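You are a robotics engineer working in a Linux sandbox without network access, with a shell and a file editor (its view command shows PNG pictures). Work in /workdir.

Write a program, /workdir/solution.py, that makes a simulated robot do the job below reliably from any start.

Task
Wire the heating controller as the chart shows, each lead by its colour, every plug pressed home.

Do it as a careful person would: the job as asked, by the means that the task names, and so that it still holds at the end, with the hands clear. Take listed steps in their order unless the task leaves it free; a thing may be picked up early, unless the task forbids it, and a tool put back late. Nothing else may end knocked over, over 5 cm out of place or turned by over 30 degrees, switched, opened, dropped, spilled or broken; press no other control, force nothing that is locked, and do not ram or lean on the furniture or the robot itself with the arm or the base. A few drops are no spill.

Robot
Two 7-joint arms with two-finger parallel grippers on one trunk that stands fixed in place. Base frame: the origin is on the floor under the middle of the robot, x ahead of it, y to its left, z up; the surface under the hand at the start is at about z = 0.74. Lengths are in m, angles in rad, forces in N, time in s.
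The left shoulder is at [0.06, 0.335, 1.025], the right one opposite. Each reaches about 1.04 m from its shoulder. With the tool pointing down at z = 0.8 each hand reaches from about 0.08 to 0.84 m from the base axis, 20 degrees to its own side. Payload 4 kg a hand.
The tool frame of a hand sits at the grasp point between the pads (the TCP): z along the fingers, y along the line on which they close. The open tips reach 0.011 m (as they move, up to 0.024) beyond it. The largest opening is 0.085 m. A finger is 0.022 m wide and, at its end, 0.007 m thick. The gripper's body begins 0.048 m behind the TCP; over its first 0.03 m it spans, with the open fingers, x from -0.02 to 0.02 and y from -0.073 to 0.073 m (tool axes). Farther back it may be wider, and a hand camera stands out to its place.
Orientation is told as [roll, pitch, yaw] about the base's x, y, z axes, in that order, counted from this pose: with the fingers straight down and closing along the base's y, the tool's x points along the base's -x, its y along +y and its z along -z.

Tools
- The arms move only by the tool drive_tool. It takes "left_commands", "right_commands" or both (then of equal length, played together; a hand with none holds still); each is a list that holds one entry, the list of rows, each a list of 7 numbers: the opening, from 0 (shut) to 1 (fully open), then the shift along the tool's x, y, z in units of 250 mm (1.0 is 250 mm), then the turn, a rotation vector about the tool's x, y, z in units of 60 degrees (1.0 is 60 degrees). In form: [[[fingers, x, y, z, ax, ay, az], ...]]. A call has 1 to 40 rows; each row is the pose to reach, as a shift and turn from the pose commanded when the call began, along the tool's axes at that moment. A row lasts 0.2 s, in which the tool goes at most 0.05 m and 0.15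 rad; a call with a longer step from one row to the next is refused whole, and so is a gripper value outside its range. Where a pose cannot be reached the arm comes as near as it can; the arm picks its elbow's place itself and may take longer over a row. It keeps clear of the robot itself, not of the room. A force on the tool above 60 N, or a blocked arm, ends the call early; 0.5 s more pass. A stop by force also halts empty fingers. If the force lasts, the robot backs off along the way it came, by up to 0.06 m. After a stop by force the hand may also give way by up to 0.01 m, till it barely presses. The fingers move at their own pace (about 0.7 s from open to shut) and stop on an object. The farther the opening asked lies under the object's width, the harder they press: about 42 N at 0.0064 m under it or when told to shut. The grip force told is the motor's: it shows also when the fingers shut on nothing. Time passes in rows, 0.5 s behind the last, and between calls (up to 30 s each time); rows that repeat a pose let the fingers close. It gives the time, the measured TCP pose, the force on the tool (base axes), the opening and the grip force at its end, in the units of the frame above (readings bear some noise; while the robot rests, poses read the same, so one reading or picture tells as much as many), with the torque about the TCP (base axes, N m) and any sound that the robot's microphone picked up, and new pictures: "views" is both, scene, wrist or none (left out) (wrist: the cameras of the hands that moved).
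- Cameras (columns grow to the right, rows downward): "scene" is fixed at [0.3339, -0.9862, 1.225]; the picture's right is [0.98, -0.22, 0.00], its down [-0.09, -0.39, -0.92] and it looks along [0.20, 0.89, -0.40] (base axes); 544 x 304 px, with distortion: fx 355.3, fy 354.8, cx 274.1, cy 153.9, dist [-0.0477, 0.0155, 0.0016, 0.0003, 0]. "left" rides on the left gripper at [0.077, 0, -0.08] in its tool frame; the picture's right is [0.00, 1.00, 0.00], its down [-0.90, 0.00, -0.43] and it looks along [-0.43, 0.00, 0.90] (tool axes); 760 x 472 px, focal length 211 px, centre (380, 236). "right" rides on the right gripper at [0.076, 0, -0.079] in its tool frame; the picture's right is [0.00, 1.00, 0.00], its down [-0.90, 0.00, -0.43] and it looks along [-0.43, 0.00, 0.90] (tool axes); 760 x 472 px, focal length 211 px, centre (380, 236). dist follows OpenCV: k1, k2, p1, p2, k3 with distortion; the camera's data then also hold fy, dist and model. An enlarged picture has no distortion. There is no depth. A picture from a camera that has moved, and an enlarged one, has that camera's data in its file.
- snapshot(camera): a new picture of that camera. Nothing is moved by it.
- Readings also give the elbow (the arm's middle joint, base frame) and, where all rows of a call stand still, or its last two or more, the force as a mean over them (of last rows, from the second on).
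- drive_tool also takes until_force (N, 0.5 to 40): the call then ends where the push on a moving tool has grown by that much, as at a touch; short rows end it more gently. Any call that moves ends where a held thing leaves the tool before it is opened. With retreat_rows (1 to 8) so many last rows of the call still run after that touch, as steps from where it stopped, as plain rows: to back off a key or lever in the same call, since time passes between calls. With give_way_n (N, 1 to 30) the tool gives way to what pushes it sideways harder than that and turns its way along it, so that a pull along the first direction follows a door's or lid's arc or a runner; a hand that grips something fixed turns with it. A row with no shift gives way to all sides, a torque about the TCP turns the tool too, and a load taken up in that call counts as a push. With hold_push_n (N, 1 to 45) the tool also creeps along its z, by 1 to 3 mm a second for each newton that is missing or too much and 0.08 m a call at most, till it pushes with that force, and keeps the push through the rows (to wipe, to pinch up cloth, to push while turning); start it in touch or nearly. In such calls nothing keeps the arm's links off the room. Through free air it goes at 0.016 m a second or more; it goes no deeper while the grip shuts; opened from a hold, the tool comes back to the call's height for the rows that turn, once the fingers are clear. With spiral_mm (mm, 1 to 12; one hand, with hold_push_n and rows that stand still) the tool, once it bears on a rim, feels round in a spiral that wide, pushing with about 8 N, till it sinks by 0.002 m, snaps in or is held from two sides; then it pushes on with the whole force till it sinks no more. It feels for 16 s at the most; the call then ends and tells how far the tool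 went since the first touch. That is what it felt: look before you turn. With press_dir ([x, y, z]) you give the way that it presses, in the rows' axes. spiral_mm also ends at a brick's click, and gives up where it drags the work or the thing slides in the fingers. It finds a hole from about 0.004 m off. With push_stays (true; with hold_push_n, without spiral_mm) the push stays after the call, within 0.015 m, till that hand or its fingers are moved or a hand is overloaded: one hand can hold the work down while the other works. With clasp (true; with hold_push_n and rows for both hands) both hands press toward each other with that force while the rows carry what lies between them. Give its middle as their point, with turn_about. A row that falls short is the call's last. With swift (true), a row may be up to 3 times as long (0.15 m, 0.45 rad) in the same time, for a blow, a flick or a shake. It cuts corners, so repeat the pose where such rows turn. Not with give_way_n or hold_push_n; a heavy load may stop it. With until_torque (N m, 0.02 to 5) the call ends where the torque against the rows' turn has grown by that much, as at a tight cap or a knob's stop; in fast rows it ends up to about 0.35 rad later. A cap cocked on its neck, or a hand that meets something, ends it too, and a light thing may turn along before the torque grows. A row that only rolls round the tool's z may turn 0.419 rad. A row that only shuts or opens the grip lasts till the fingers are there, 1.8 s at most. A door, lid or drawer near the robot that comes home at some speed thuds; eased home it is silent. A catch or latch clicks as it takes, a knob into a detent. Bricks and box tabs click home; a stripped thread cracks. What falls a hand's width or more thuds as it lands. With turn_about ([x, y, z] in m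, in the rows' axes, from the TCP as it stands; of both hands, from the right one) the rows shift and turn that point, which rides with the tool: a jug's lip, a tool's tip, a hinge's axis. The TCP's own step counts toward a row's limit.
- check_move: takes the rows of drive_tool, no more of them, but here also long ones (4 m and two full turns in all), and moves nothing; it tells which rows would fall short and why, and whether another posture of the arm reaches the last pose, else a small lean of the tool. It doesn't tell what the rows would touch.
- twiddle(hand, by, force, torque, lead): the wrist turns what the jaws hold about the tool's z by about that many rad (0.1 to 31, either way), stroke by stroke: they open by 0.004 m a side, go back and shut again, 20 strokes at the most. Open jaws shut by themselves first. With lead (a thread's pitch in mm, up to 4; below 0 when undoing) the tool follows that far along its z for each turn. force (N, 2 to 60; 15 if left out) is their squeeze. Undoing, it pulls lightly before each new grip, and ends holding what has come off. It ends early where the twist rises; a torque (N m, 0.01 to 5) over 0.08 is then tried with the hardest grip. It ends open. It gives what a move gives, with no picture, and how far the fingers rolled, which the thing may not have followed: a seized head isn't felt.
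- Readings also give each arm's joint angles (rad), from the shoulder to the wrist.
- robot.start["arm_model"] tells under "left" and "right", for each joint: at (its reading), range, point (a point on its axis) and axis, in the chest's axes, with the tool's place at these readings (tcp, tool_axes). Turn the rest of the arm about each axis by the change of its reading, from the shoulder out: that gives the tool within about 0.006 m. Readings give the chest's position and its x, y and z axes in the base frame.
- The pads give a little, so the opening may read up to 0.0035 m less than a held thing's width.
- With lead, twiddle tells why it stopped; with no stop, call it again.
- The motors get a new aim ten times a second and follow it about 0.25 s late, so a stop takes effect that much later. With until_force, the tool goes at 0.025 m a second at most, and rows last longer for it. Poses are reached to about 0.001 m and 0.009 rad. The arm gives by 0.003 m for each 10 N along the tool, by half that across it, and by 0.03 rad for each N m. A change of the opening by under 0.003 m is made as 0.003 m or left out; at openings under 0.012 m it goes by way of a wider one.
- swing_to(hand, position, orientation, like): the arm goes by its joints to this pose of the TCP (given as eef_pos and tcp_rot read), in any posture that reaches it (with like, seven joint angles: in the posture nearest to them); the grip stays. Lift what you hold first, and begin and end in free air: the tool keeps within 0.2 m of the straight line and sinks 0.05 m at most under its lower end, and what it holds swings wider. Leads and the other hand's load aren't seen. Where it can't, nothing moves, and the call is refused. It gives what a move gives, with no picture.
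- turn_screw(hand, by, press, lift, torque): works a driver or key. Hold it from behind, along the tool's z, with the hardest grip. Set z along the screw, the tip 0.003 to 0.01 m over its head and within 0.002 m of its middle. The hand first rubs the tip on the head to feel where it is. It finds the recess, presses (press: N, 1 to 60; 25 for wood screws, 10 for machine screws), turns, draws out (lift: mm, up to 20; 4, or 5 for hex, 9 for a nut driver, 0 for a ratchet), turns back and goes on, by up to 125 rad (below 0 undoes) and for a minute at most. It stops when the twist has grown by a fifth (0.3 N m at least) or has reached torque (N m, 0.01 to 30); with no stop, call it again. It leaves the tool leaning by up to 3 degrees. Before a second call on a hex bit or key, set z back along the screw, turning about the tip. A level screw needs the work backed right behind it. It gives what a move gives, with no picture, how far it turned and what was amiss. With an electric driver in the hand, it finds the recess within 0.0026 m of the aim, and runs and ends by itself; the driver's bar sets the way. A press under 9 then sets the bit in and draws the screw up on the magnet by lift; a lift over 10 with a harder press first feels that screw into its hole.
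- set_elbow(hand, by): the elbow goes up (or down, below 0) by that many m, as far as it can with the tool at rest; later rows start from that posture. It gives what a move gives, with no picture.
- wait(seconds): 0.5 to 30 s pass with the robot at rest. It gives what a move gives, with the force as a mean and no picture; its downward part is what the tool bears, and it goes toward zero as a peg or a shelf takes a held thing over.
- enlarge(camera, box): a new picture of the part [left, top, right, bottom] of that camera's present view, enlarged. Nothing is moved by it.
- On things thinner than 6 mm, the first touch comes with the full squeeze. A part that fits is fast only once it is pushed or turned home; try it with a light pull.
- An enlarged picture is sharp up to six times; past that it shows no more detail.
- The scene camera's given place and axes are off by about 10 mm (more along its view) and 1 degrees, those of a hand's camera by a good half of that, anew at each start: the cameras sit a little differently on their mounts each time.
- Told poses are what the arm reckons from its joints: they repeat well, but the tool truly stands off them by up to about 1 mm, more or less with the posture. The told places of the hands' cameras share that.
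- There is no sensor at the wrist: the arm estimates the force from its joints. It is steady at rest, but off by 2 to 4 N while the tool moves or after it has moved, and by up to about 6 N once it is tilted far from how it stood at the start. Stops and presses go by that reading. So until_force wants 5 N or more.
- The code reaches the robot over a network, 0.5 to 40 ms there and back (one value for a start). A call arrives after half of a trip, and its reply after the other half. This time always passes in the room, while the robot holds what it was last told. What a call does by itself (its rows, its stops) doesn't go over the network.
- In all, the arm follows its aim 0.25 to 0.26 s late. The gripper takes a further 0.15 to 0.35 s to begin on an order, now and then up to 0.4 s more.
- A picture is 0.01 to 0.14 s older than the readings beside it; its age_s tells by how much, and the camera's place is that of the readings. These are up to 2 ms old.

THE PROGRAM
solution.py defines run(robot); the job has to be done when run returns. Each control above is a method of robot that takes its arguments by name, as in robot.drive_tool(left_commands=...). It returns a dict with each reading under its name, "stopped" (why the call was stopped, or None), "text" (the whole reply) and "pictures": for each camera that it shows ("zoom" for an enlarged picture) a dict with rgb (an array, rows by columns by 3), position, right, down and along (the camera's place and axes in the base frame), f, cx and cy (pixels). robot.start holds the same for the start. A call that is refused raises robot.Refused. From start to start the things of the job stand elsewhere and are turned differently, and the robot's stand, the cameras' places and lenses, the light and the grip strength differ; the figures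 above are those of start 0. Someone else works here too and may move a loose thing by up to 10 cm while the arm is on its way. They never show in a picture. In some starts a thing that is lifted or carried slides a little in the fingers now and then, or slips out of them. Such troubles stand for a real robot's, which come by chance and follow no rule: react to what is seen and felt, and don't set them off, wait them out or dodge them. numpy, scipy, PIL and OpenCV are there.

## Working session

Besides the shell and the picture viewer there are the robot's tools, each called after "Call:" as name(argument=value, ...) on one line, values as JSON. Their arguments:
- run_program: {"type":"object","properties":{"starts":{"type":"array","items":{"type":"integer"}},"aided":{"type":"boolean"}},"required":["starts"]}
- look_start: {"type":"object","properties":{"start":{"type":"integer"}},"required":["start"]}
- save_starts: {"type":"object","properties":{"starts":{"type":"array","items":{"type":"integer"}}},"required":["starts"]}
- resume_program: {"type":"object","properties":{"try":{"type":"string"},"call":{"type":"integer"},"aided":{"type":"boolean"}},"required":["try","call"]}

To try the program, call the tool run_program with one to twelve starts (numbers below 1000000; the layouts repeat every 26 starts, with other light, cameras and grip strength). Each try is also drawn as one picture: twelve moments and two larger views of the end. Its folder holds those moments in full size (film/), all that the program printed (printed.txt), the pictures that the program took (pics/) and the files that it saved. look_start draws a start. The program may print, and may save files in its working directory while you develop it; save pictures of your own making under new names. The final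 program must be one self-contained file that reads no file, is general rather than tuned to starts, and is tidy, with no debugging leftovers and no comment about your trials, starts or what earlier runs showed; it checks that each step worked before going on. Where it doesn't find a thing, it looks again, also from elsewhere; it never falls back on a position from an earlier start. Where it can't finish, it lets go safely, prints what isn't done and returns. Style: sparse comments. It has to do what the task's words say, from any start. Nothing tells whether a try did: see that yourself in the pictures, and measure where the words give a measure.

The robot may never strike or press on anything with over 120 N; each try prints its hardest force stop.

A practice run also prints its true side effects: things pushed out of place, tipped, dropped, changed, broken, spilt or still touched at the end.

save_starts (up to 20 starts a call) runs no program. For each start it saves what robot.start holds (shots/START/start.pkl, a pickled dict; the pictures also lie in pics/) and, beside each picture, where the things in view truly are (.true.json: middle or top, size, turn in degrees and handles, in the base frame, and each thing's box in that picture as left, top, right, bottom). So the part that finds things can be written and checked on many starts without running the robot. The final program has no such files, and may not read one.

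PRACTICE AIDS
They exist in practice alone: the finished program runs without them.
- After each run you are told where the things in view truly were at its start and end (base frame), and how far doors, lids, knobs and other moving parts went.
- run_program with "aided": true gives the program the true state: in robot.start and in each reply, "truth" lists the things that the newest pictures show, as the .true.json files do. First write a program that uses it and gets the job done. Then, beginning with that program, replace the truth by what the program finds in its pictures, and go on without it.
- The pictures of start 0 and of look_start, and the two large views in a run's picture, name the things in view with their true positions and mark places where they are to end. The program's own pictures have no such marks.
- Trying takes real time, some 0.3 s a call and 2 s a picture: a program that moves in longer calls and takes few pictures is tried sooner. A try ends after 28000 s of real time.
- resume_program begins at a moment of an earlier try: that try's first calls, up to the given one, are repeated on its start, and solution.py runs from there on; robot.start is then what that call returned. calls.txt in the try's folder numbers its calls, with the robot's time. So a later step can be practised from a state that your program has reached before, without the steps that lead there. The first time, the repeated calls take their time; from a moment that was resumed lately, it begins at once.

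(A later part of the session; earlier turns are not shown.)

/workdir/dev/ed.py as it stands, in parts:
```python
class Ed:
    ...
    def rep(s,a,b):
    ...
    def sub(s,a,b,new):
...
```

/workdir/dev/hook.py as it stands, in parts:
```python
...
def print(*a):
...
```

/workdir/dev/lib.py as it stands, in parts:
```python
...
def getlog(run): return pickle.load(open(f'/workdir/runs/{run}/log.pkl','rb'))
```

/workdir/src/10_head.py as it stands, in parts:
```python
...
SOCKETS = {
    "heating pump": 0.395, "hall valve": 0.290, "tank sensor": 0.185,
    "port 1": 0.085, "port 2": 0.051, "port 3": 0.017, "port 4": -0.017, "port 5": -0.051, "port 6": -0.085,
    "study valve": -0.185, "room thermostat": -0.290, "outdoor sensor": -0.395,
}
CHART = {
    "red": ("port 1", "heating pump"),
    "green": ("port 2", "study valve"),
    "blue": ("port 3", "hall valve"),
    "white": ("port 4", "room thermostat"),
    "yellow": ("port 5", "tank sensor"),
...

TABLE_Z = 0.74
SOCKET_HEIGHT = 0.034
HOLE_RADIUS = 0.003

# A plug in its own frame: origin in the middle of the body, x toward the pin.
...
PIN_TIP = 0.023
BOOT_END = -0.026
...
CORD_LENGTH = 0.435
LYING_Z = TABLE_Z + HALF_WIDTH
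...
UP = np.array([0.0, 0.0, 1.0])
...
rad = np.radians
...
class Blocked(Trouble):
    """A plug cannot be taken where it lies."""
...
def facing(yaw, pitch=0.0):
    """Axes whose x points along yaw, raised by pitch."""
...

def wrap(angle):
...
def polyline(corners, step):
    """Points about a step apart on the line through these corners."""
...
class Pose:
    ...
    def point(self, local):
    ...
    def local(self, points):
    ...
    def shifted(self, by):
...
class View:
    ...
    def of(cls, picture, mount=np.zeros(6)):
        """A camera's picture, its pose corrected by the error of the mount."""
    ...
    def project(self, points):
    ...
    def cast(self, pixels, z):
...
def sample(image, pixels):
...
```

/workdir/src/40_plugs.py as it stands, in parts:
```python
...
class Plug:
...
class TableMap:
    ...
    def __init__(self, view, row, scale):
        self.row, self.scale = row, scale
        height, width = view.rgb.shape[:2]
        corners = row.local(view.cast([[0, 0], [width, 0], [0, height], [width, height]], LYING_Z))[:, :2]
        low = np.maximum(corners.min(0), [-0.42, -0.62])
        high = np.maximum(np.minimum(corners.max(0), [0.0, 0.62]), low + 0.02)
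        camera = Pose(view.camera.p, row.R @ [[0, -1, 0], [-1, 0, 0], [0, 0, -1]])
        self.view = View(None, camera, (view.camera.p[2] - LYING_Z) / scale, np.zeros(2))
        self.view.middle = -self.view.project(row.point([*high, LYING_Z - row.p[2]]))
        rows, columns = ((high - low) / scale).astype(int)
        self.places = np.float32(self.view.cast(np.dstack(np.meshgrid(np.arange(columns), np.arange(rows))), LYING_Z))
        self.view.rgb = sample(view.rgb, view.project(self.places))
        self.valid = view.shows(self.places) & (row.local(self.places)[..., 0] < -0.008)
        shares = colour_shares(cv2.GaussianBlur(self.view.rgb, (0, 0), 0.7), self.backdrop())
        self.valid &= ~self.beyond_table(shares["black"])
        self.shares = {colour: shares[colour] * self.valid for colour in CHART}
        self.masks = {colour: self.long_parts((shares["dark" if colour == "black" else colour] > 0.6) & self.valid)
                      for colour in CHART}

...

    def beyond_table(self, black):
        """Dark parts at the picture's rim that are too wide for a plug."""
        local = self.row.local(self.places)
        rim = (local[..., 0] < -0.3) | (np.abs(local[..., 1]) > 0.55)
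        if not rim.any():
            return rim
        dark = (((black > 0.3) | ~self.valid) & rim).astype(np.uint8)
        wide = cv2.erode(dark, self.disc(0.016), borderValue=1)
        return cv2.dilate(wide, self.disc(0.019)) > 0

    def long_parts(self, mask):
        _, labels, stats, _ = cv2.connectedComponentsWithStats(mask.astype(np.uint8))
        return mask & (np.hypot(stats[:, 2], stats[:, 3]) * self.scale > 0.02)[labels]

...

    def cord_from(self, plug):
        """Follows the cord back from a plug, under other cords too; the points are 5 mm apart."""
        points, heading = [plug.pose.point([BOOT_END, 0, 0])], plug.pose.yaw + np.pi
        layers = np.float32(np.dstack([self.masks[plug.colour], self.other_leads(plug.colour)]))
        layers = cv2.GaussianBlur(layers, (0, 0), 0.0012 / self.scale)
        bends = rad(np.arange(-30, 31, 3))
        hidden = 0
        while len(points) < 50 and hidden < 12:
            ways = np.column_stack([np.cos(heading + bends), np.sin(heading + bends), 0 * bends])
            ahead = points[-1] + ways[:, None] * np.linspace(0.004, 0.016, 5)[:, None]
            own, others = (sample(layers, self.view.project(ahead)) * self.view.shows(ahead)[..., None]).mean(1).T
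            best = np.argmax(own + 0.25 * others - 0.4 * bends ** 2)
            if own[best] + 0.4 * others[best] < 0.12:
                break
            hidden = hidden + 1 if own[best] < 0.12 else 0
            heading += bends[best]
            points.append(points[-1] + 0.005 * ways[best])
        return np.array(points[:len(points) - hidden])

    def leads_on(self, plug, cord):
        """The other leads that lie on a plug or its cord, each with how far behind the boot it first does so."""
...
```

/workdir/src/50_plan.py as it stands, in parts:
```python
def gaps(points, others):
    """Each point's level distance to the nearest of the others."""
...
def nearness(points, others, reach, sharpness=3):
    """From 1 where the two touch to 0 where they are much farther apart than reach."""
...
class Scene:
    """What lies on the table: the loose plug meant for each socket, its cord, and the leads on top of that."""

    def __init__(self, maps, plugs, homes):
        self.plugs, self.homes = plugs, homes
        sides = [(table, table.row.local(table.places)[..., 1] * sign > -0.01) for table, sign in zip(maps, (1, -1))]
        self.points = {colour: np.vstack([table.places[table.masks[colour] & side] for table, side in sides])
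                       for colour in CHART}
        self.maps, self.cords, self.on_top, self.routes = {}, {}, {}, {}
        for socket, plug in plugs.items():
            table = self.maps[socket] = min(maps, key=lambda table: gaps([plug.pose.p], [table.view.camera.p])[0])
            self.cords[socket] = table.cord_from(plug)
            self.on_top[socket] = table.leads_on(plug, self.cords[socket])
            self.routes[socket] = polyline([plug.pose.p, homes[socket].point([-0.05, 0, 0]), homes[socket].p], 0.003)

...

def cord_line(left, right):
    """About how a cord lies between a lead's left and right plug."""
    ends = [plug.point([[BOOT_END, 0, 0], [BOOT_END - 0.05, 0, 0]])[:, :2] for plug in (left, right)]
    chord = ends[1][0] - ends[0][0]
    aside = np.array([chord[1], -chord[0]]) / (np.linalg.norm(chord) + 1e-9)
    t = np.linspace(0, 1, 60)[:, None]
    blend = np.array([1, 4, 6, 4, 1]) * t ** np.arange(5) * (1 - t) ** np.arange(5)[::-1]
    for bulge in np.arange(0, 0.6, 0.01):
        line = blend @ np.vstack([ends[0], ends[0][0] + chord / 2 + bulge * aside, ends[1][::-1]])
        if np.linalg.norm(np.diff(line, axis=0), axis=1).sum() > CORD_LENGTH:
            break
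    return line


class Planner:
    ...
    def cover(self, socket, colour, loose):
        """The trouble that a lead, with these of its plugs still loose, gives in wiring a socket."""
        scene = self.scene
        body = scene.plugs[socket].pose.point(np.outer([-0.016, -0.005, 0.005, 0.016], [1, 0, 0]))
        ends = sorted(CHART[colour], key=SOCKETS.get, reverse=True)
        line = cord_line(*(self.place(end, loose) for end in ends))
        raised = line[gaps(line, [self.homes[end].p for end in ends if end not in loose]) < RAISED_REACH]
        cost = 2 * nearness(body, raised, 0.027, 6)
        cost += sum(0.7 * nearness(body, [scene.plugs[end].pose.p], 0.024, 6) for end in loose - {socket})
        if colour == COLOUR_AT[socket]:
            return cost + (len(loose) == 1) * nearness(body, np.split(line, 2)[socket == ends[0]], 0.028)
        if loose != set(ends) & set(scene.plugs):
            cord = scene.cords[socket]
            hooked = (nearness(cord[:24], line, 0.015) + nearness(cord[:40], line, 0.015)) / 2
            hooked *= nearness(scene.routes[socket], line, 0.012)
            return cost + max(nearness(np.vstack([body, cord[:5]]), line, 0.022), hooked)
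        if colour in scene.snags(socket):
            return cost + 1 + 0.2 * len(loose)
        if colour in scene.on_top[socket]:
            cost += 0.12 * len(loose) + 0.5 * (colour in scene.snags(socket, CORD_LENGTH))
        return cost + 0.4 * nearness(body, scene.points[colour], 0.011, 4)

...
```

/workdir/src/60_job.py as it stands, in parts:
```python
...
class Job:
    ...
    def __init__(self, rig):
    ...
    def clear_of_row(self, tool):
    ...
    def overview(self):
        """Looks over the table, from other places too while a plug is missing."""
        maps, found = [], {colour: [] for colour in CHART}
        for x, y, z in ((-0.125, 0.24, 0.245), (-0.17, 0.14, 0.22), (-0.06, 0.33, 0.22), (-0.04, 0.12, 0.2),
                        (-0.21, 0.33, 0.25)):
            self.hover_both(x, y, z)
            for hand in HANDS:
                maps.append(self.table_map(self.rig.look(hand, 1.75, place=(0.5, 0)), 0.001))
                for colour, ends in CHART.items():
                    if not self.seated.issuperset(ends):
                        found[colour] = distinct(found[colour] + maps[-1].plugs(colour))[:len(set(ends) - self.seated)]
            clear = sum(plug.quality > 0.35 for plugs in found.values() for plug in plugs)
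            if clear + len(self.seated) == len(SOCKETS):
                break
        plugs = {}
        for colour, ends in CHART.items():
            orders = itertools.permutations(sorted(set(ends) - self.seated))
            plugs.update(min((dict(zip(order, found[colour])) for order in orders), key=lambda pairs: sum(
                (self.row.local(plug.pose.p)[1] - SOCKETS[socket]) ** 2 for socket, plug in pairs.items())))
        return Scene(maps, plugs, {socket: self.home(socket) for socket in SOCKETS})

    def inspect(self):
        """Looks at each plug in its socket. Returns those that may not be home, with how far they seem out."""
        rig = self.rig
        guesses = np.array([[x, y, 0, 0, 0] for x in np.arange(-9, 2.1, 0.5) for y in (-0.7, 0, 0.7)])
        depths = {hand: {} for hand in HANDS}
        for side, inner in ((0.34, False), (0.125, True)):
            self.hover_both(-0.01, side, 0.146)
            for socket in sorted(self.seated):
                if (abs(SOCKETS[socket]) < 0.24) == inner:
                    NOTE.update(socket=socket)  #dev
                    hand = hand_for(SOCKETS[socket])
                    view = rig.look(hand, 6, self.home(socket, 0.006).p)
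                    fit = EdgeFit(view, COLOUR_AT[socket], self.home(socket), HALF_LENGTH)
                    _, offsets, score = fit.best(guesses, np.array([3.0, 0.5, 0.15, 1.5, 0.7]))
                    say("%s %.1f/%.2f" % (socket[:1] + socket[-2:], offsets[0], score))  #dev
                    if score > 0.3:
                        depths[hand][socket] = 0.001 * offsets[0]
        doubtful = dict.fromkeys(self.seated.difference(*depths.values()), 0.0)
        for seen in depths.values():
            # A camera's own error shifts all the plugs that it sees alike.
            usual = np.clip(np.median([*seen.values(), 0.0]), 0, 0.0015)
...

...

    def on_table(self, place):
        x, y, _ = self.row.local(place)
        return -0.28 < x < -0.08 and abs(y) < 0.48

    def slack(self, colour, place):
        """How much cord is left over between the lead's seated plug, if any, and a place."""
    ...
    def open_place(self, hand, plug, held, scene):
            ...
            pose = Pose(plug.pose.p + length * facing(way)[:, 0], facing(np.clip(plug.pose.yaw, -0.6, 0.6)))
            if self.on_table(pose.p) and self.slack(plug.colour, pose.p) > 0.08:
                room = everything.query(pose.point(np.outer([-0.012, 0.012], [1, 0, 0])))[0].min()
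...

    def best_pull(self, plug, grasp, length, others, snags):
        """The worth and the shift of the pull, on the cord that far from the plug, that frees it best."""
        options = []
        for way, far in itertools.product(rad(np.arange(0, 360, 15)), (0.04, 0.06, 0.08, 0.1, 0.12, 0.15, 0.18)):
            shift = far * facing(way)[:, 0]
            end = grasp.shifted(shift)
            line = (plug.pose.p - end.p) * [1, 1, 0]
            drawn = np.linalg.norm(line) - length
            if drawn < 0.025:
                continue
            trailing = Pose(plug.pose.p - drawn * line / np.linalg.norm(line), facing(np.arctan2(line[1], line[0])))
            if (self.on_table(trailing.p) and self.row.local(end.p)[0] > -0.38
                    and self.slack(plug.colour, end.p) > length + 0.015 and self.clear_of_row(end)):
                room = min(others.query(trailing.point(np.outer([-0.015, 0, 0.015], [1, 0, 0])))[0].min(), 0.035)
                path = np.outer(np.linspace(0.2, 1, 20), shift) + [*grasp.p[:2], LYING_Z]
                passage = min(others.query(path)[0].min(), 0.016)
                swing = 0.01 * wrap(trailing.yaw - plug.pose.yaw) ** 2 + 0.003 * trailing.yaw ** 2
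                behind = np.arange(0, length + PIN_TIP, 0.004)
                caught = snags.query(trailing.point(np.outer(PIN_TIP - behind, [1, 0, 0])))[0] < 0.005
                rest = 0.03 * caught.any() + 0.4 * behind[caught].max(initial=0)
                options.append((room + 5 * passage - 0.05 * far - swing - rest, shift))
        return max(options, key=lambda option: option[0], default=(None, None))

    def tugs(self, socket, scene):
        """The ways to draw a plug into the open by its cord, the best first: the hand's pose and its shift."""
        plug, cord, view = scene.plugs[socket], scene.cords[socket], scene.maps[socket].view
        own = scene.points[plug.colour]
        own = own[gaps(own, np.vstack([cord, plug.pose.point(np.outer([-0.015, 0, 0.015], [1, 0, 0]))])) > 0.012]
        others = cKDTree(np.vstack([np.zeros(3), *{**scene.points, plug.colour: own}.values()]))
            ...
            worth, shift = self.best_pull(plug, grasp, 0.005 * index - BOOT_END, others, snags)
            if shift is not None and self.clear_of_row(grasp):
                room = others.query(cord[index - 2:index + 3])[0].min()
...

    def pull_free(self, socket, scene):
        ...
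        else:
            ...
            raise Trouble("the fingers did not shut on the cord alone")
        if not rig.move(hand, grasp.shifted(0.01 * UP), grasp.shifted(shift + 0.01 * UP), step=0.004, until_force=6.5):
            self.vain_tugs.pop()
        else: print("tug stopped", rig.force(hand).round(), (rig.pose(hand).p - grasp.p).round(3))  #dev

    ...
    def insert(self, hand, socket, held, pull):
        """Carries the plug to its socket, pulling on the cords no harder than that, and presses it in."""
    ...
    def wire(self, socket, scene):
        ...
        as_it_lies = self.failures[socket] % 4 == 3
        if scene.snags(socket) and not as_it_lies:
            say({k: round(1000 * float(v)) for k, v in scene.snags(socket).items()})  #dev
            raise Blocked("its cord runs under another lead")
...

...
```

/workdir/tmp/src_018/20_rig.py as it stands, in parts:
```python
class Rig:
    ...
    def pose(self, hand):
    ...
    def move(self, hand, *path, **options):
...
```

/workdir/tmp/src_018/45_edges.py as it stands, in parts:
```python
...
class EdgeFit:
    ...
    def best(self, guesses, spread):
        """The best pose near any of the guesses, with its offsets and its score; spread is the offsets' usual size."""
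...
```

View /workdir/tmp/a.png

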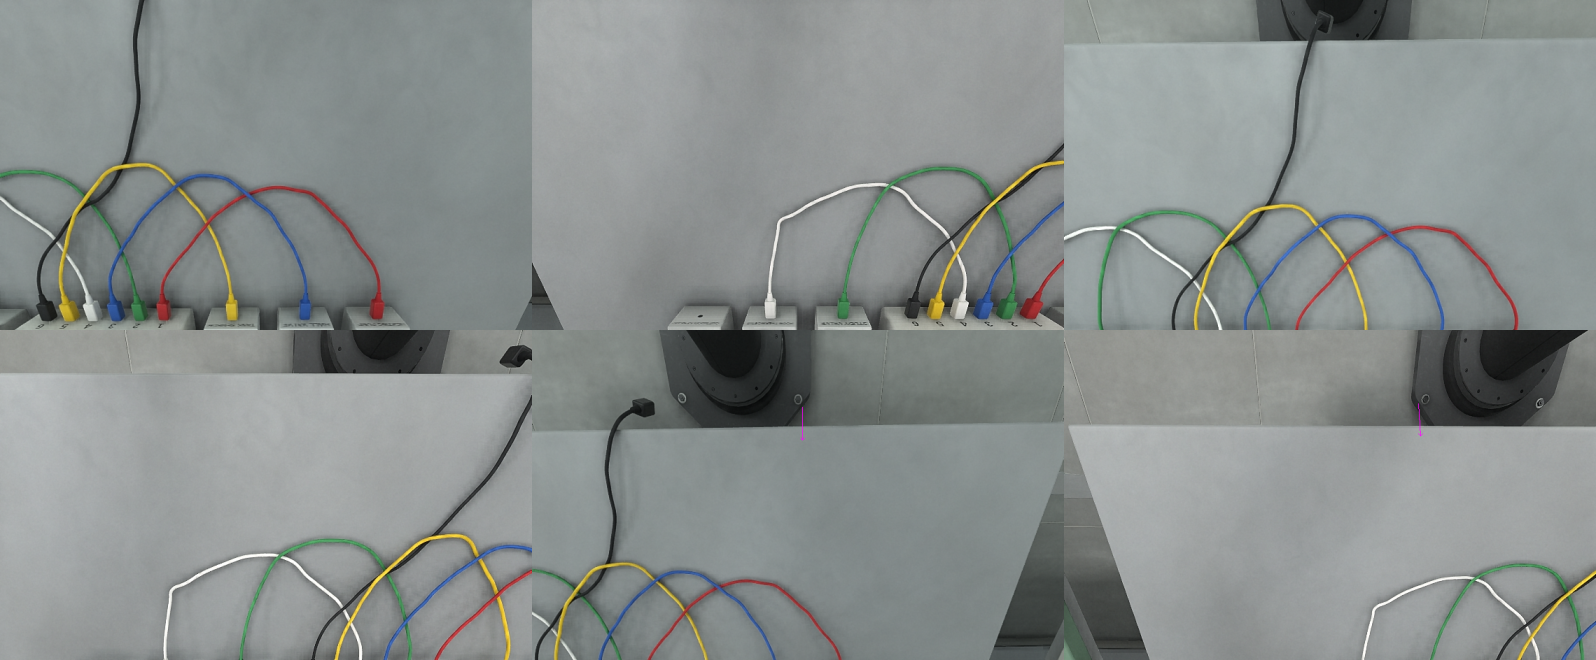

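```bash
cd /workdir && cat > tmp/edge.py <<'E'
import sys,os; sys.path.insert(0,'tmp')
from rep import *
out=[]
for d in sorted(glob.glob('runs/01[3679]_*')):
    run=os.path.basename(d); L=getlog(run); row=Pose(*L['row']); res=[]
    for e in L['log'][:1]+L['log'][1:2]:
        pic=json.load(open(d+'/pics/000_%s.json'%e['hand'])); pic['rgb']=cv2.imread(d+'/pics/000_%s.png'%e['hand']).astype(np.float32)
        v=View.of(pic,e['mount'])
        xs=np.arange(-0.2,-0.5,-0.002); ys=np.arange(-0.5,0.5,0.01)
        P=row.point(np.dstack([*np.meshgrid(xs,ys,indexing='ij'),np.full((len(xs),len(ys)),-0.034)]))
        im=sample(v.rgb,v.project(P)); g=np.median(np.abs(im[2:]-im[:-2]).sum(2),1); res.append(round(xs[1+g.argmax()],3))
        ys=np.arange(0.45,0.9,0.002)*(1 if e['hand']=='left' else -1); xs=np.arange(-0.33,-0.1,0.01)
        P=row.point(np.dstack([*np.meshgrid(xs,ys),np.full((len(ys),len(xs)),-0.034)]))
        im=sample(v.rgb,v.project(P)); g=np.median(np.abs(im[2:]-im[:-2]).sum(2),1); res.append(round(ys[1+g.argmax()],2))
    out.append('%d:%.3f %s'%(int(run.split('start')[1])%26,row.p[0],' '.join(map(str,res))))
print(' | '.join(out))
E
python tmp/edge.py
```

```text
0:0.675 -0.358 0.76 -0.358 -0.65 | 1:0.674 -0.36 0.76 -0.488 -0.65 | 2:0.675 -0.494 0.65 -0.358 -0.65 | 3:0.725 -0.36 0.65 -0.36 -0.65 | 0:0.675 -0.358 0.76 -0.358 -0.65 | 10:0.674 -0.488 0.65 -0.358 -0.65 | 11:0.724 -0.36 0.76 -0.36 -0.65 | 12:0.724 -0.358 0.76 -0.36 -0.65 | 13:0.624 -0.358 0.76 -0.44 -0.65 | 5:0.625 -0.44 0.76 -0.36 -0.65 | 7:0.624 -0.436 0.65 -0.23 -0.65 | 8:0.725 -0.36 0.65 -0.36 -0.65 | 14:0.675 -0.486 0.76 -0.358 -0.65 | 15:0.725 -0.36 0.65 -0.358 -0.65 | 16:0.624 -0.438 0.76 -0.442 -0.65 | 17:0.674 -0.358 0.77 -0.358 -0.65 | 18:0.624 -0.36 0.76 -0.358 -0.65 | 19:0.724 -0.36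 0.65 -0.36 -0.65 | 20:0.724 -0.358 0.65 -0.358 -0.65 | 21:0.724 -0.358 0.76 -0.36 -0.64 | 22:0.673 -0.492 0.77 -0.36 -0.65 | 23:0.675 -0.488 0.65 -0.358 -0.65 | 24:0.674 -0.358 0.76 -0.358 -0.65 | 25:0.624 -0.438 0.65 -0.44 -0.65 | 0:0.675 -0.358 0.65 -0.358 -0.65 | 4:0.724 -0.358 0.65 -0.358 -0.65 | 5:0.625 -0.438 0.76 -0.358 -0.65 | 6:0.724 -0.358 0.76 -0.358 -0.65 | 8:0.723 -0.36 0.65 -0.358 -0.65 | 9:0.675 -0.492 0.76 -0.358 -0.65 | 10:0.674 -0.486 0.65 -0.358 -0.65 | 11:0.724 -0.358 0.65 -0.358 -0.65 | 17:0.675 -0.358 0.77 -0.36 -0.65 | 19:0.724 -0.36 0.65 -0.36 -0.65
```

```bash
cd /workdir && grep -h -o "tug \[[^<]*<< tug stopped[^>]*" runs/019_*/detail.txt; grep -h -B1 -A1 "pop" runs/019_*/detail.txt | sed 's/[a-z]* plug, [a-z 0-9]*: //g' | cut -c1-330; grep -h "^inspect.*again" runs/019_*/detail.txt | grep -o "again.*" | cut -c1-200; grep -h "not where" runs/019_*/detail.txt | cut -c1-200; grep -h -o "{'[a-z]*': [^}]*} << [a-z]* plug" runs/019_*/detail.txt | cut -d'<' -f1 | tr '\n' ' '
```

```text
tug [-0.078 -0.01 ] [-0.097 -0.026] w3.2 << tug stopped [ 2.  1. -0.] [-0.022 -0.007  0.011] 
tug [-0.051  0.001] [-0.077  0.021] w2.9 << tug stopped [ 4. -1. -0.] [-0.04   0.011  0.012] 
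tug [-0.116 -0.006] [-0.097 -0.026] w3.0 << tug stopped [ 2.  1. -0.] [-0.035 -0.009  0.011] 
tug [-0.132 -0.048] [-0.13  -0.075] w3.3 << tug stopped [2. 2. 1.] [-0.006 -0.008  0.013] 
tug [-0.133 -0.071] [-0.09  -0.156] w2.7 << tug stopped [ 4. -0.  0.] [-0.025 -0.049  0.011] 
380 hall va (0.2/1.5) l 15 a0 c2 w15.3 [-0.1 -0.1 0 0.55] 4.7/10N -0.6/21N snap 
414 port 6 (1.3/1.5) {'green': 85} << its cord runs under another lead >> tug [-0.133 -0.071] [-0.09  -0.156] w2.7 << tug stopped [ 4. -0.  0.] [-0.025 -0.049  0.011] >> << heard ['pop'] >> 
inspect hve 0.1/0.51 hmp 0.1/0.54 oor 0.1/0.71 rat -3.1/0.08 p 1 -0.1/0.47 p 2 -0.1/0.54 p 4 -1.4/0.56 p 5 0.1/0.47 sve -1.0/0.47 tor -0.1/0.48 << again {'room thermostat': 0.0, 'port 4': 1.4, 'study valve': 1.0} >> 1.8/3N 0.3/24N - 0.7/3N 0.2/23N - 
again {'port 6': 1.2} >> 2.2/2N 1.0/23N - 
again {'hall valve': 1.6} >> 1.5/2N -0.7/22N - 
again {'heating pump': 1.3, 'port 1': 1.5} >> 0.6/3N -0.5/23N - 1.4/6N -0.3/23N - 
again {'room thermostat': 0.0, 'port 4': 1.4, 'study valve': 1.0} >> 1.8/3N 0.3/24N - 0.7/3N 0.2/23N - 
359 outdoor (0.0/3.6) r 15 << black plug, outdoor sensor: the plug is not where it was seen >> << black plug, outdoor sensor: the cord cannot be taken either >> 
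1006 outdoor (0.0/0.0) r 15 << black plug, outdoor sensor: the plug is not where it was seen >> << black plug, outdoor sensor: the cord cannot be taken either >> 
{'green': 116}  {'green': 41}  {'green': 38}  {'red': 1}  {'yellow': 25}  {'blue': 113}  {'yellow': 110}  {'black': 34}  {'black': -7}  {'white': 90}  {'white': 33}  {'white': 66}  {'red': -6}  {'red': -33}  {'yellow': 70}  {'white': 85}  {'yellow': 8}  {'blue': 20}  {'white': 22}  {'red': 0}  {'white': -11}  {'white': 7}  {'green': 31}  {'yellow': -6}  {'red': 2}  {'red': 82}  {'green': 111, 'white': 1}  {'green': 85}  {'white': 80}  {'yellow': 24}  {'white': 4}  {'yellow': 72}  {'yellow': 35}  
```

```bash
cd /workdir && cat > tmp/e.py <<'E'
import sys; sys.path.insert(0,'dev')
from ed import Ed
h=Ed('10_head.py')
h.rep('''TABLE_Z = 0.74
''','''TABLE_Z = 0.74
TABLE_DEPTH = 0.35  # Before the row of sockets.
TABLE_HALF_WIDTH = 0.62
''')
p=Ed('40_plugs.py')
p.rep('''        low = np.maximum(corners.min(0), [-0.42, -0.62])
        high = np.maximum(np.minimum(corners.max(0), [0.0, 0.62]), low + 0.02)
''','''        low = np.maximum(corners.min(0), [-TABLE_DEPTH, -TABLE_HALF_WIDTH])
        high = np.maximum(np.minimum(corners.max(0), [0.0, TABLE_HALF_WIDTH]), low + 0.02)
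''')
p.rep('''        self.valid &= ~self.beyond_table(shares["black"])
''','')
p.sub('    def beyond_table(','    def long_parts(','')
p.rep('def cord_from(self, plug):','def cord_from(self, plug, length):')
p.rep("while len(points) < 50 and hidden < 12:","while 0.005 * len(points) < length and hidden < 12:")
q=Ed('50_plan.py')
q.sub('''        self.maps, self.cords, self.on_top''','def cord_line(','''        self.plugs, self.views, self.cords, self.on_top, self.routes = {}, {}, {}, {}, {}

    def add(self, socket, plug, table, cord):
        home = self.homes[socket]
        self.plugs[socket], self.views[socket], self.cords[socket] = plug, table.view, cord
        self.on_top[socket] = table.leads_on(plug, cord)
        self.routes[socket] = polyline([plug.pose.p, home.point([-0.05, 0, 0]), home.p], 0.003)

    def add_seen(self, socket, plug):
        table = min(self.maps, key=lambda table: gaps([plug.pose.p], [table.view.camera.p])[0])
        self.add(socket, plug, table, table.cord_from(plug, 0.25))

    def add_unseen(self, socket, partner):
        """Follows the cord from the lead's other plug and supposes the missing one beyond where it ends."""
        traces = [(table, table.cord_from(partner, CORD_LENGTH)) for table in self.maps]
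        table, cord = max(traces, key=lambda trace: len(trace[1]))
        if len(cord) >= 10:
            cord = table.view.cast(table.view.project(cord[::-1]), LYING_Z)
            onward = facing(np.arctan2(*(cord[0] - cord[3])[1::-1]))
            boot = cord[0] + (CORD_LENGTH - 0.005 * (len(cord) - 1)) * onward[:, 0]
            plug = Plug(partner.colour, Pose(boot - BOOT_END * onward[:, 0], onward), 0.0)
            self.add(socket, plug, table, polyline([boot, *cord], 0.005))

    def snags(self, socket, reach=0.05):
        """The leads on top, up to so far behind the plug, that it would hook or drag along on its way."""
        return {colour: behind for colour, behind in self.on_top[socket].items()
                if behind < (reach if gaps(self.routes[socket], self.points[colour]).min() < 0.005 else 0.012)}


''')
q.rep('''    def __init__(self, maps, plugs, homes):
        self.plugs, self.homes = plugs, homes
''','''    def __init__(self, maps, homes):
        self.maps, self.homes = maps, homes
''')
q.rep('''            hooked = (nearness(cord[:24], line, 0.015) + nearness(cord[:40], line, 0.015)) / 2
            hooked *= nearness(scene.routes[socket], line, 0.012)
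            return cost + max(nearness(np.vstack([body, cord[:5]]), line, 0.022), hooked)
''','''            hooked = sum(share * nearness(cord[:count], line, 0.015) for share, count in ((0.4, 10), (0.35, 24), (0.25, 40)))
            hooked *= nearness(scene.routes[socket], line, 0.012)
            return cost + max(nearness(np.vstack([body, cord[:2]]), line, 0.022), hooked)
''')
q.rep('''            hooked = sum(share * nearness(cord[:count], line, 0.015) for share, count in ((0.4, 10), (0.35, 24), (0.25, 40)))
''','''            hooked = np.mean([nearness(cord[:count], line, 0.015) for count in (10, 24, 40)])
''')
q.rep('''            cost += 0.12 * len(loose) + 0.5 * (colour in scene.snags(socket, CORD_LENGTH))
''','''            cost += 0.12 * len(loose) + sum(colour in scene.snags(socket, reach) for reach in (0.12, 0.2)) / 3
''')
j=Ed('60_job.py')
j.sub("        plugs = {}\n","    def inspect(self):",'''        scene = Scene(maps, {socket: self.home(socket) for socket in SOCKETS})
        for colour, ends in CHART.items():
            orders = itertools.permutations(sorted(set(ends) - self.seated))
            plugs = min((dict(zip(order, found[colour])) for order in orders), key=lambda plugs: sum(
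                (self.row.local(plug.pose.p)[1] - SOCKETS[socket]) ** 2 for socket, plug in plugs.items()))
            known = {end: Plug(colour, self.home(end)) for end in self.seated.intersection(ends)} | plugs
            for socket, other in (ends, ends[::-1]):
                if socket in plugs:
                    scene.add_seen(socket, plugs[socket])
                elif socket not in known and other in known:
                    scene.add_unseen(socket, known[other])
        return scene

''')
j.rep('''    def on_table(self, place):
        x, y, _ = self.row.local(place)
        return -0.28 < x < -0.08 and abs(y) < 0.48
''','''    def astray(self, place):
        """How far a place is outside the part of the table where plugs are easy to take."""
        x, y, _ = self.row.local(place)
        return max(0.0, 0.07 - TABLE_DEPTH - x, x + 0.08, abs(y) - 0.48)
''')
j.rep("if self.on_table(pose.p) and","if not self.astray(pose.p) and")
j.sub("    def best_pull(self","    def tugs(self",'''    def best_pull(self, plug, grasp, length, others, snags):
        """The worth and the shift of the pull, on the cord that far from the plug, that frees it best."""
        options = []
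        for way, far in itertools.product(rad(np.arange(0, 360, 15)), (0.04, 0.06, 0.08, 0.1, 0.12, 0.15)):
            heading = facing(way)[:, 0]
            end = grasp.shifted(far * heading)
            line = (plug.pose.p - end.p) * [1, 1, 0]
            drawn = np.linalg.norm(line) - length
            if (drawn < 0.025 or self.row.local(end.p)[0] < 0.01 - TABLE_DEPTH
                    or self.slack(plug.colour, end.p) < length + 0.015 or not self.clear_of_row(end)):
                continue
            trailing = Pose(plug.pose.p - drawn * line / np.linalg.norm(line), facing(np.arctan2(line[1], line[0])))
            room = min(others.query(trailing.point(np.outer([-0.015, 0, 0.015], [1, 0, 0])))[0].min(), 0.035)
            path = np.outer(np.arange(0.008, far + 0.01, 0.004), heading) + [*grasp.p[:2], LYING_Z]
            passage = min(others.query(path)[0].min(), 0.016)
            swing = 0.01 * wrap(trailing.yaw - plug.pose.yaw) ** 2 + 0.003 * trailing.yaw ** 2
            behind = np.arange(0, length + PIN_TIP, 0.004)
            caught = snags.query(trailing.point(np.outer(PIN_TIP - behind, [1, 0, 0])))[0] < 0.005
            undone = 0.03 * caught.any() + 0.4 * behind[caught].max(initial=0) + 2 * self.astray(trailing.p)
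            options.append((room + 8 * passage - 0.05 * far - swing - undone, far * heading))
        return max(options, key=lambda option: option[0], default=(None, None))

''')
j.rep("scene.maps[socket].view","scene.views[socket]")
j.rep('''        own = own[gaps(own,''','''        shown = gaps(cord, own) < 0.004
        own = own[gaps(own,''')
j.rep("if shift is not None and self.clear_of_row(grasp):","if shift is not None and shown[index] and self.clear_of_row(grasp):")
j.rep('''        if scene.snags(socket) and not as_it_lies:
''','''        if not scene.plugs[socket].quality:
            raise Blocked("the plug is not to be seen")
        if scene.snags(socket) and not as_it_lies:
''')
j.rep('''        if not rig.move(hand, grasp.shifted(0.01 * UP), grasp.shifted(shift + 0.01 * UP), step=0.004, until_force=6.5):
''','''        rig.move(hand, grasp.shifted(0.006 * UP), step=0.004)
        if not rig.move(hand, grasp.shifted(shift + 0.008 * UP), step=0.004, until_force=6.5):
''')
E
python tmp/e.py && python tmp/tug.py 019_start1040:319:room 019_start1040:347:out 019_start1040:711:out 016_start5:184:port2 017_start17:312:port2 017_start17:312:heat 016_start11:222:port1 017_start19:421:port1
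```

```text
30 0.5 {'green': np.float64(0.038000000000000006)}
51 1.0 {}
4 0.1 {'yellow': np.float64(0.025000000000000005)}
33 0.5 {'white': np.float64(0.032000000000000015)}
19 0.4 {'white': np.float64(0.048)}
43 0.6 {'blue': np.float64(0.011000000000000006)}
43 0.6 {'blue': np.float64(0.010000000000000005)}
45 0.8 {'blue': np.float64(3.469446951953614e-18)}
```

View /workdir/tmp/a.png

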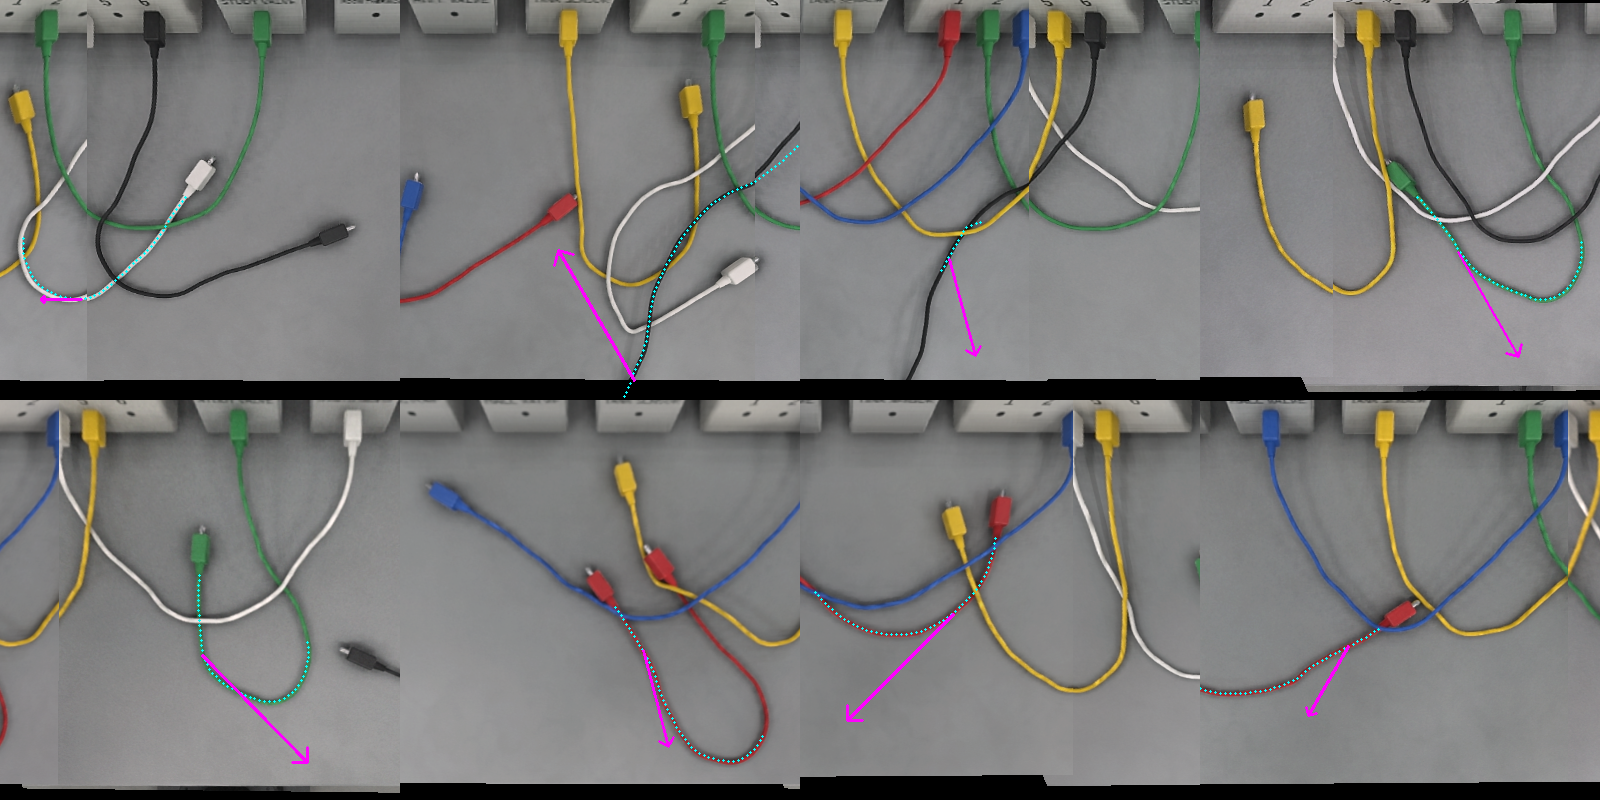

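```bash
cd /workdir && wc -l src/*.py && cat src/10_head.py src/20_rig.py
```

```text
  166 src/10_head.py
  115 src/20_rig.py
  156 src/30_sockets.py
  236 src/40_plugs.py
   94 src/45_edges.py
  117 src/50_plan.py
  510 src/60_job.py
 1394 total
"""Wires the heating controller: finds the sockets and the plugs with the hand cameras and presses each plug home."""
import collections
import itertools
from dataclasses import dataclass, replace

import cv2
import numpy as np
from scipy.optimize import least_squares, minimize
from scipy.spatial import cKDTree
from scipy.spatial.transform import Rotation

# The row from the robot's left to its right: each socket's distance from the controller's middle.
SOCKETS = {
    "heating pump": 0.395, "hall valve": 0.290, "tank sensor": 0.185,
    "port 1": 0.085, "port 2": 0.051, "port 3": 0.017, "port 4": -0.017, "port 5": -0.051, "port 6": -0.085,
    "study valve": -0.185, "room thermostat": -0.290, "outdoor sensor": -0.395,
}
CHART = {
    "red": ("port 1", "heating pump"),
    "green": ("port 2", "study valve"),
    "blue": ("port 3", "hall valve"),
    "white": ("port 4", "room thermostat"),
    "yellow": ("port 5", "tank sensor"),
    "black": ("port 6", "outdoor sensor"),
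}
SIDES = np.array(list(SOCKETS.values()))
COLOUR_AT = {socket: colour for colour, ends in CHART.items() for socket in ends}
# Hue in degrees and strength of each coloured lead against the grey table.
HUES = {"red": (27, 0.8), "yellow": (82, 0.9), "green": (165, 0.42), "blue": (244, 0.63)}

TABLE_Z = 0.74
TABLE_DEPTH = 0.35  # Before the row of sockets.
TABLE_HALF_WIDTH = 0.62
SOCKET_HEIGHT = 0.034
HOLE_RADIUS = 0.003

# A plug in its own frame: origin in the middle of the body, x toward the pin.
HALF_WIDTH = 0.0075
HALF_LENGTH = 0.014
EDGE_RADIUS = 0.0025
PIN_TIP = 0.023
BOOT_END = -0.026
BOOT_RADII = (0.004, 0.003)
CORD_RADIUS = 0.002
CORD_LENGTH = 0.435
LYING_Z = TABLE_Z + HALF_WIDTH
RAISED_REACH = 0.11  # So far from a plug in its socket the cord hangs above the table.

FULL_OPENING = 0.085
FINGER_REACH = 0.0245
FINGER_HALF = 0.011
HANDS = {"left": 1, "right": -1}
UP = np.array([0.0, 0.0, 1.0])
TOOL_DOWN = np.diag([-1.0, 1.0, -1.0])
rad = np.radians


class Trouble(Exception):
    """A step did not work; the text tells which."""


class Blocked(Trouble):
    """A plug cannot be taken where it lies."""


class Moved(Trouble):
    """A plug is not where it lay, so it has to be looked for again."""


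def turn(vector):
    return Rotation.from_rotvec(vector).as_matrix()


def turn_of(axes):
    return Rotation.from_matrix(axes).as_rotvec()


def facing(yaw, pitch=0.0):
    """Axes whose x points along yaw, raised by pitch."""
    cy, sy, cp, sp = np.cos(yaw), np.sin(yaw), np.cos(pitch), np.sin(pitch)
    return np.array([[cy * cp, -sy, -cy * sp], [sy * cp, cy, -sy * sp], [sp, 0.0, cp]])


def wrap(angle):
    return (angle + np.pi) % (2 * np.pi) - np.pi


def polyline(corners, step):
    """Points about a step apart on the line through these corners."""
    corners = np.asarray(corners)
    along = np.r_[0, np.cumsum(np.linalg.norm(np.diff(corners, axis=0), axis=1))]
    return np.column_stack([np.interp(np.arange(0, along[-1], step), along, values) for values in corners.T])


@dataclass
class Pose:
    p: np.ndarray
    R: np.ndarray

    def __matmul__(self, other):
        return Pose(self.p + self.R @ other.p, self.R @ other.R)

    def inverse(self):
        return Pose(-self.R.T @ self.p, self.R.T)

    def point(self, local):
        return self.p + np.asarray(local) @ self.R.T

    def local(self, points):
        return (np.asarray(points) - self.p) @ self.R

    def shifted(self, by):
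        return Pose(self.p + by, self.R)

    @property
    def yaw(self):
        return np.arctan2(self.R[1, 0], self.R[0, 0])


def tool_at(position, yaw=0.0, tilt=0.0):
    """A hand pointing down, leaning back by tilt, its camera behind it as seen along yaw."""
    return Pose(np.array(position, float), facing(yaw, tilt) @ TOOL_DOWN)


@dataclass
class View:
    rgb: np.ndarray
    camera: Pose
    f: float
    middle: np.ndarray

    @classmethod
    def of(cls, picture, mount=np.zeros(6)):
        """A camera's picture, its pose corrected by the error of the mount."""
        axes = np.column_stack([picture["right"], picture["down"], picture["along"]])
        camera = Pose(np.array(picture["position"], float), axes)
        return cls(picture["rgb"], camera, picture["f"], np.array([picture["cx"], picture["cy"]]) - 0.5).mounted(mount)

    def mounted(self, mount):
        return replace(self, camera=self.camera @ Pose(mount[:3], turn(mount[3:])))

    def depth(self, points):
        return self.camera.local(points)[..., 2]

    def project(self, points):
        local = self.camera.local(points)
        return self.middle + self.f * local[..., :2] / np.maximum(local[..., 2:], 1e-3)

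    def cast(self, pixels, z):
        flat = (np.asarray(pixels, float) - self.middle) / self.f
        rays = np.concatenate([flat, np.ones_like(flat[..., :1])], -1) @ self.camera.R.T
        return self.camera.p + rays * (z - self.camera.p[2]) / np.minimum(rays[..., 2:], -1e-3)

    def shows(self, points, margin=0):
        pixels = self.project(points)
        size = np.array(self.rgb.shape[1::-1])
        return ((pixels >= margin) & (pixels <= size - 1 - margin)).all(-1) & (self.depth(points) > 0.02)


def sample(image, pixels):
    flat = np.asarray(pixels, np.float32).reshape(-1, 2)
    grid = np.resize(flat, (-(-len(flat) // 256), 256, 2))
    values = cv2.remap(image, grid, None, cv2.INTER_LINEAR, borderMode=cv2.BORDER_REPLICATE)
    return values.reshape((-1,) + image.shape[2:])[:len(flat)].reshape(np.shape(pixels)[:-1] + image.shape[2:])


class Rig:
    """The robot's two arms and hand cameras."""

    def __init__(self, robot):
        self.robot = robot
        self.reading = dict(robot.start)
        self.aim = {hand: self.pose(hand) for hand in HANDS}
        self.opening = {hand: self.width(hand) for hand in HANDS}
        self.mount = {hand: np.zeros(6) for hand in HANDS}
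        self.lens = {}
        for hand in HANDS:
            view = View.of(robot.start["pictures"][hand])
            self.lens[hand] = replace(view, camera=self.pose(hand).inverse() @ view.camera)
        self.sounds = ""

    def pose(self, hand):
        axes = Rotation.from_euler("xyz", self.reading[hand + "_tcp_rot"]).as_matrix() @ TOOL_DOWN
        return Pose(np.array(self.reading[hand + "_eef_pos"], float), axes)

    def width(self, hand):
        return self.reading[hand + "_width"]

    @staticmethod
    def pose_row(pose, opening):
        return np.r_[np.clip(opening / FULL_OPENING, 0, 1), pose.p / 0.25, turn_of(pose.R) / rad(60)].tolist()

    @staticmethod
    def steps(start, path, step):
        poses = []
        for goal in path:
            twist = turn_of(start.R.T @ goal.R)
            count = np.linalg.norm(goal.p - start.p) / step, np.linalg.norm(twist) / min(0.13, 5 * step)
            count = int(max(1, *np.ceil(count)))
            parts = np.arange(1, count + 1) / count
            poses += [Pose(start.p + part * (goal.p - start.p), start.R @ turn(part * twist)) for part in parts]
            start = goal
        return poses

    def drive(self, paths, step=0.045, dwell=0, touching=False, **options):
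        """Moves the hands through their poses. Returns why that was stopped, or None.

        In touch the arm lags behind its aim, so the aim is carried on; in free air it is taken from the readings.
        """
        left = {hand: self.steps(self.aim[hand], path, step) for hand, path in paths.items()}
        total = max(map(len, left.values())) + dwell
        left = {hand: poses + poses[-1:] * (total - len(poses)) for hand, poses in left.items()}
        while total:
            rows = {hand: [self.pose_row(self.aim[hand].inverse() @ pose, self.opening[hand]) for pose in poses[:40]]
                    for hand, poses in left.items()}
            turned = np.max([np.linalg.norm(np.array(own)[:, 4:], axis=1) for own in rows.values()], 0)
            count = max(1, int(np.cumprod(turned < 2.5).sum()))
            commands = {hand + "_commands": [own[:count]] for hand, own in rows.items()}
            reply = self.robot.drive_tool(**commands, **options)
            self.reading.update(reply)
            self.sounds += " " + str(reply.get("heard") or "")
            total -= count
            for hand, poses in left.items():
                carried = not reply["stopped"] and (touching or total)
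                self.aim[hand] = poses[count - 1] if carried else self.pose(hand)
                del poses[:count]
            if reply["stopped"]:
                return reply["stopped"]
        return None

    def move(self, hand, *path, **options):
        return self.drive({hand: path}, **options)

    def reaches(self, paths):
        """Whether the hands can go through these poses; nothing moves."""
        count = max(map(len, paths.values()))
        arguments = {}
        for hand, path in paths.items():
            poses = [self.aim[hand].inverse() @ pose for pose in [*path, *path[-1:] * (count - len(path))]]
            arguments[hand + "_commands"] = [[self.pose_row(pose, self.opening[hand]) for pose in poses]]
        try:
            return "every row is in reach" in self.robot.check_move(**arguments)
        except self.robot.Refused:
            return False

    def flip_wrist(self, hand):
        """Takes the wrist's other posture, in which the last joint has room to turn either way."""
        angles = np.array(self.reading[hand + "_joint angles"], float)
        if abs(angles[6]) < np.pi / 2:
            return
        angles[4:] = wrap(angles[4] + np.pi), -angles[5], wrap(angles[6] + np.pi)
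        try:
            self.reading.update(self.robot.swing_to(hand=hand, position=self.reading[hand + "_eef_pos"],
                                                    orientation=self.reading[hand + "_tcp_rot"], like=angles.tolist()))
        except self.robot.Refused:
            return
        self.aim[hand] = self.pose(hand)

    def relax(self, hand):
        """Takes the push off a hand that is in touch."""
        self.move(hand, self.pose(hand), step=0.004, touching=True)

    def grip(self, hand, opening):
        self.opening[hand] = opening
        return self.move(hand, self.aim[hand], touching=True, dwell=1)

    def view_from(self, hand, tool):
        """What the hand's camera would take in from that pose."""
        return replace(self.lens[hand], camera=tool @ self.lens[hand].camera).mounted(self.mount[hand])

    def look(self, hand, zoom, point=None, place=(0.5, 0.5), corrected=True):
        """An enlarged picture round a point, or else round a place given as parts of the whole picture."""
        whole = self.view_from(hand, self.pose(hand))
        size = np.array(whole.rgb.shape[1::-1])
        middle = size * place if point is None else whole.project(point)
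        extent = np.round(size / zoom)
        corner = np.clip(np.round(middle - extent / 2), 0, size - extent)
        reply = self.robot.enlarge(camera=hand, box=[int(v) for v in (*corner, *(corner + extent))])
        return View.of(reply["pictures"]["zoom"], self.mount[hand] * corrected)
```

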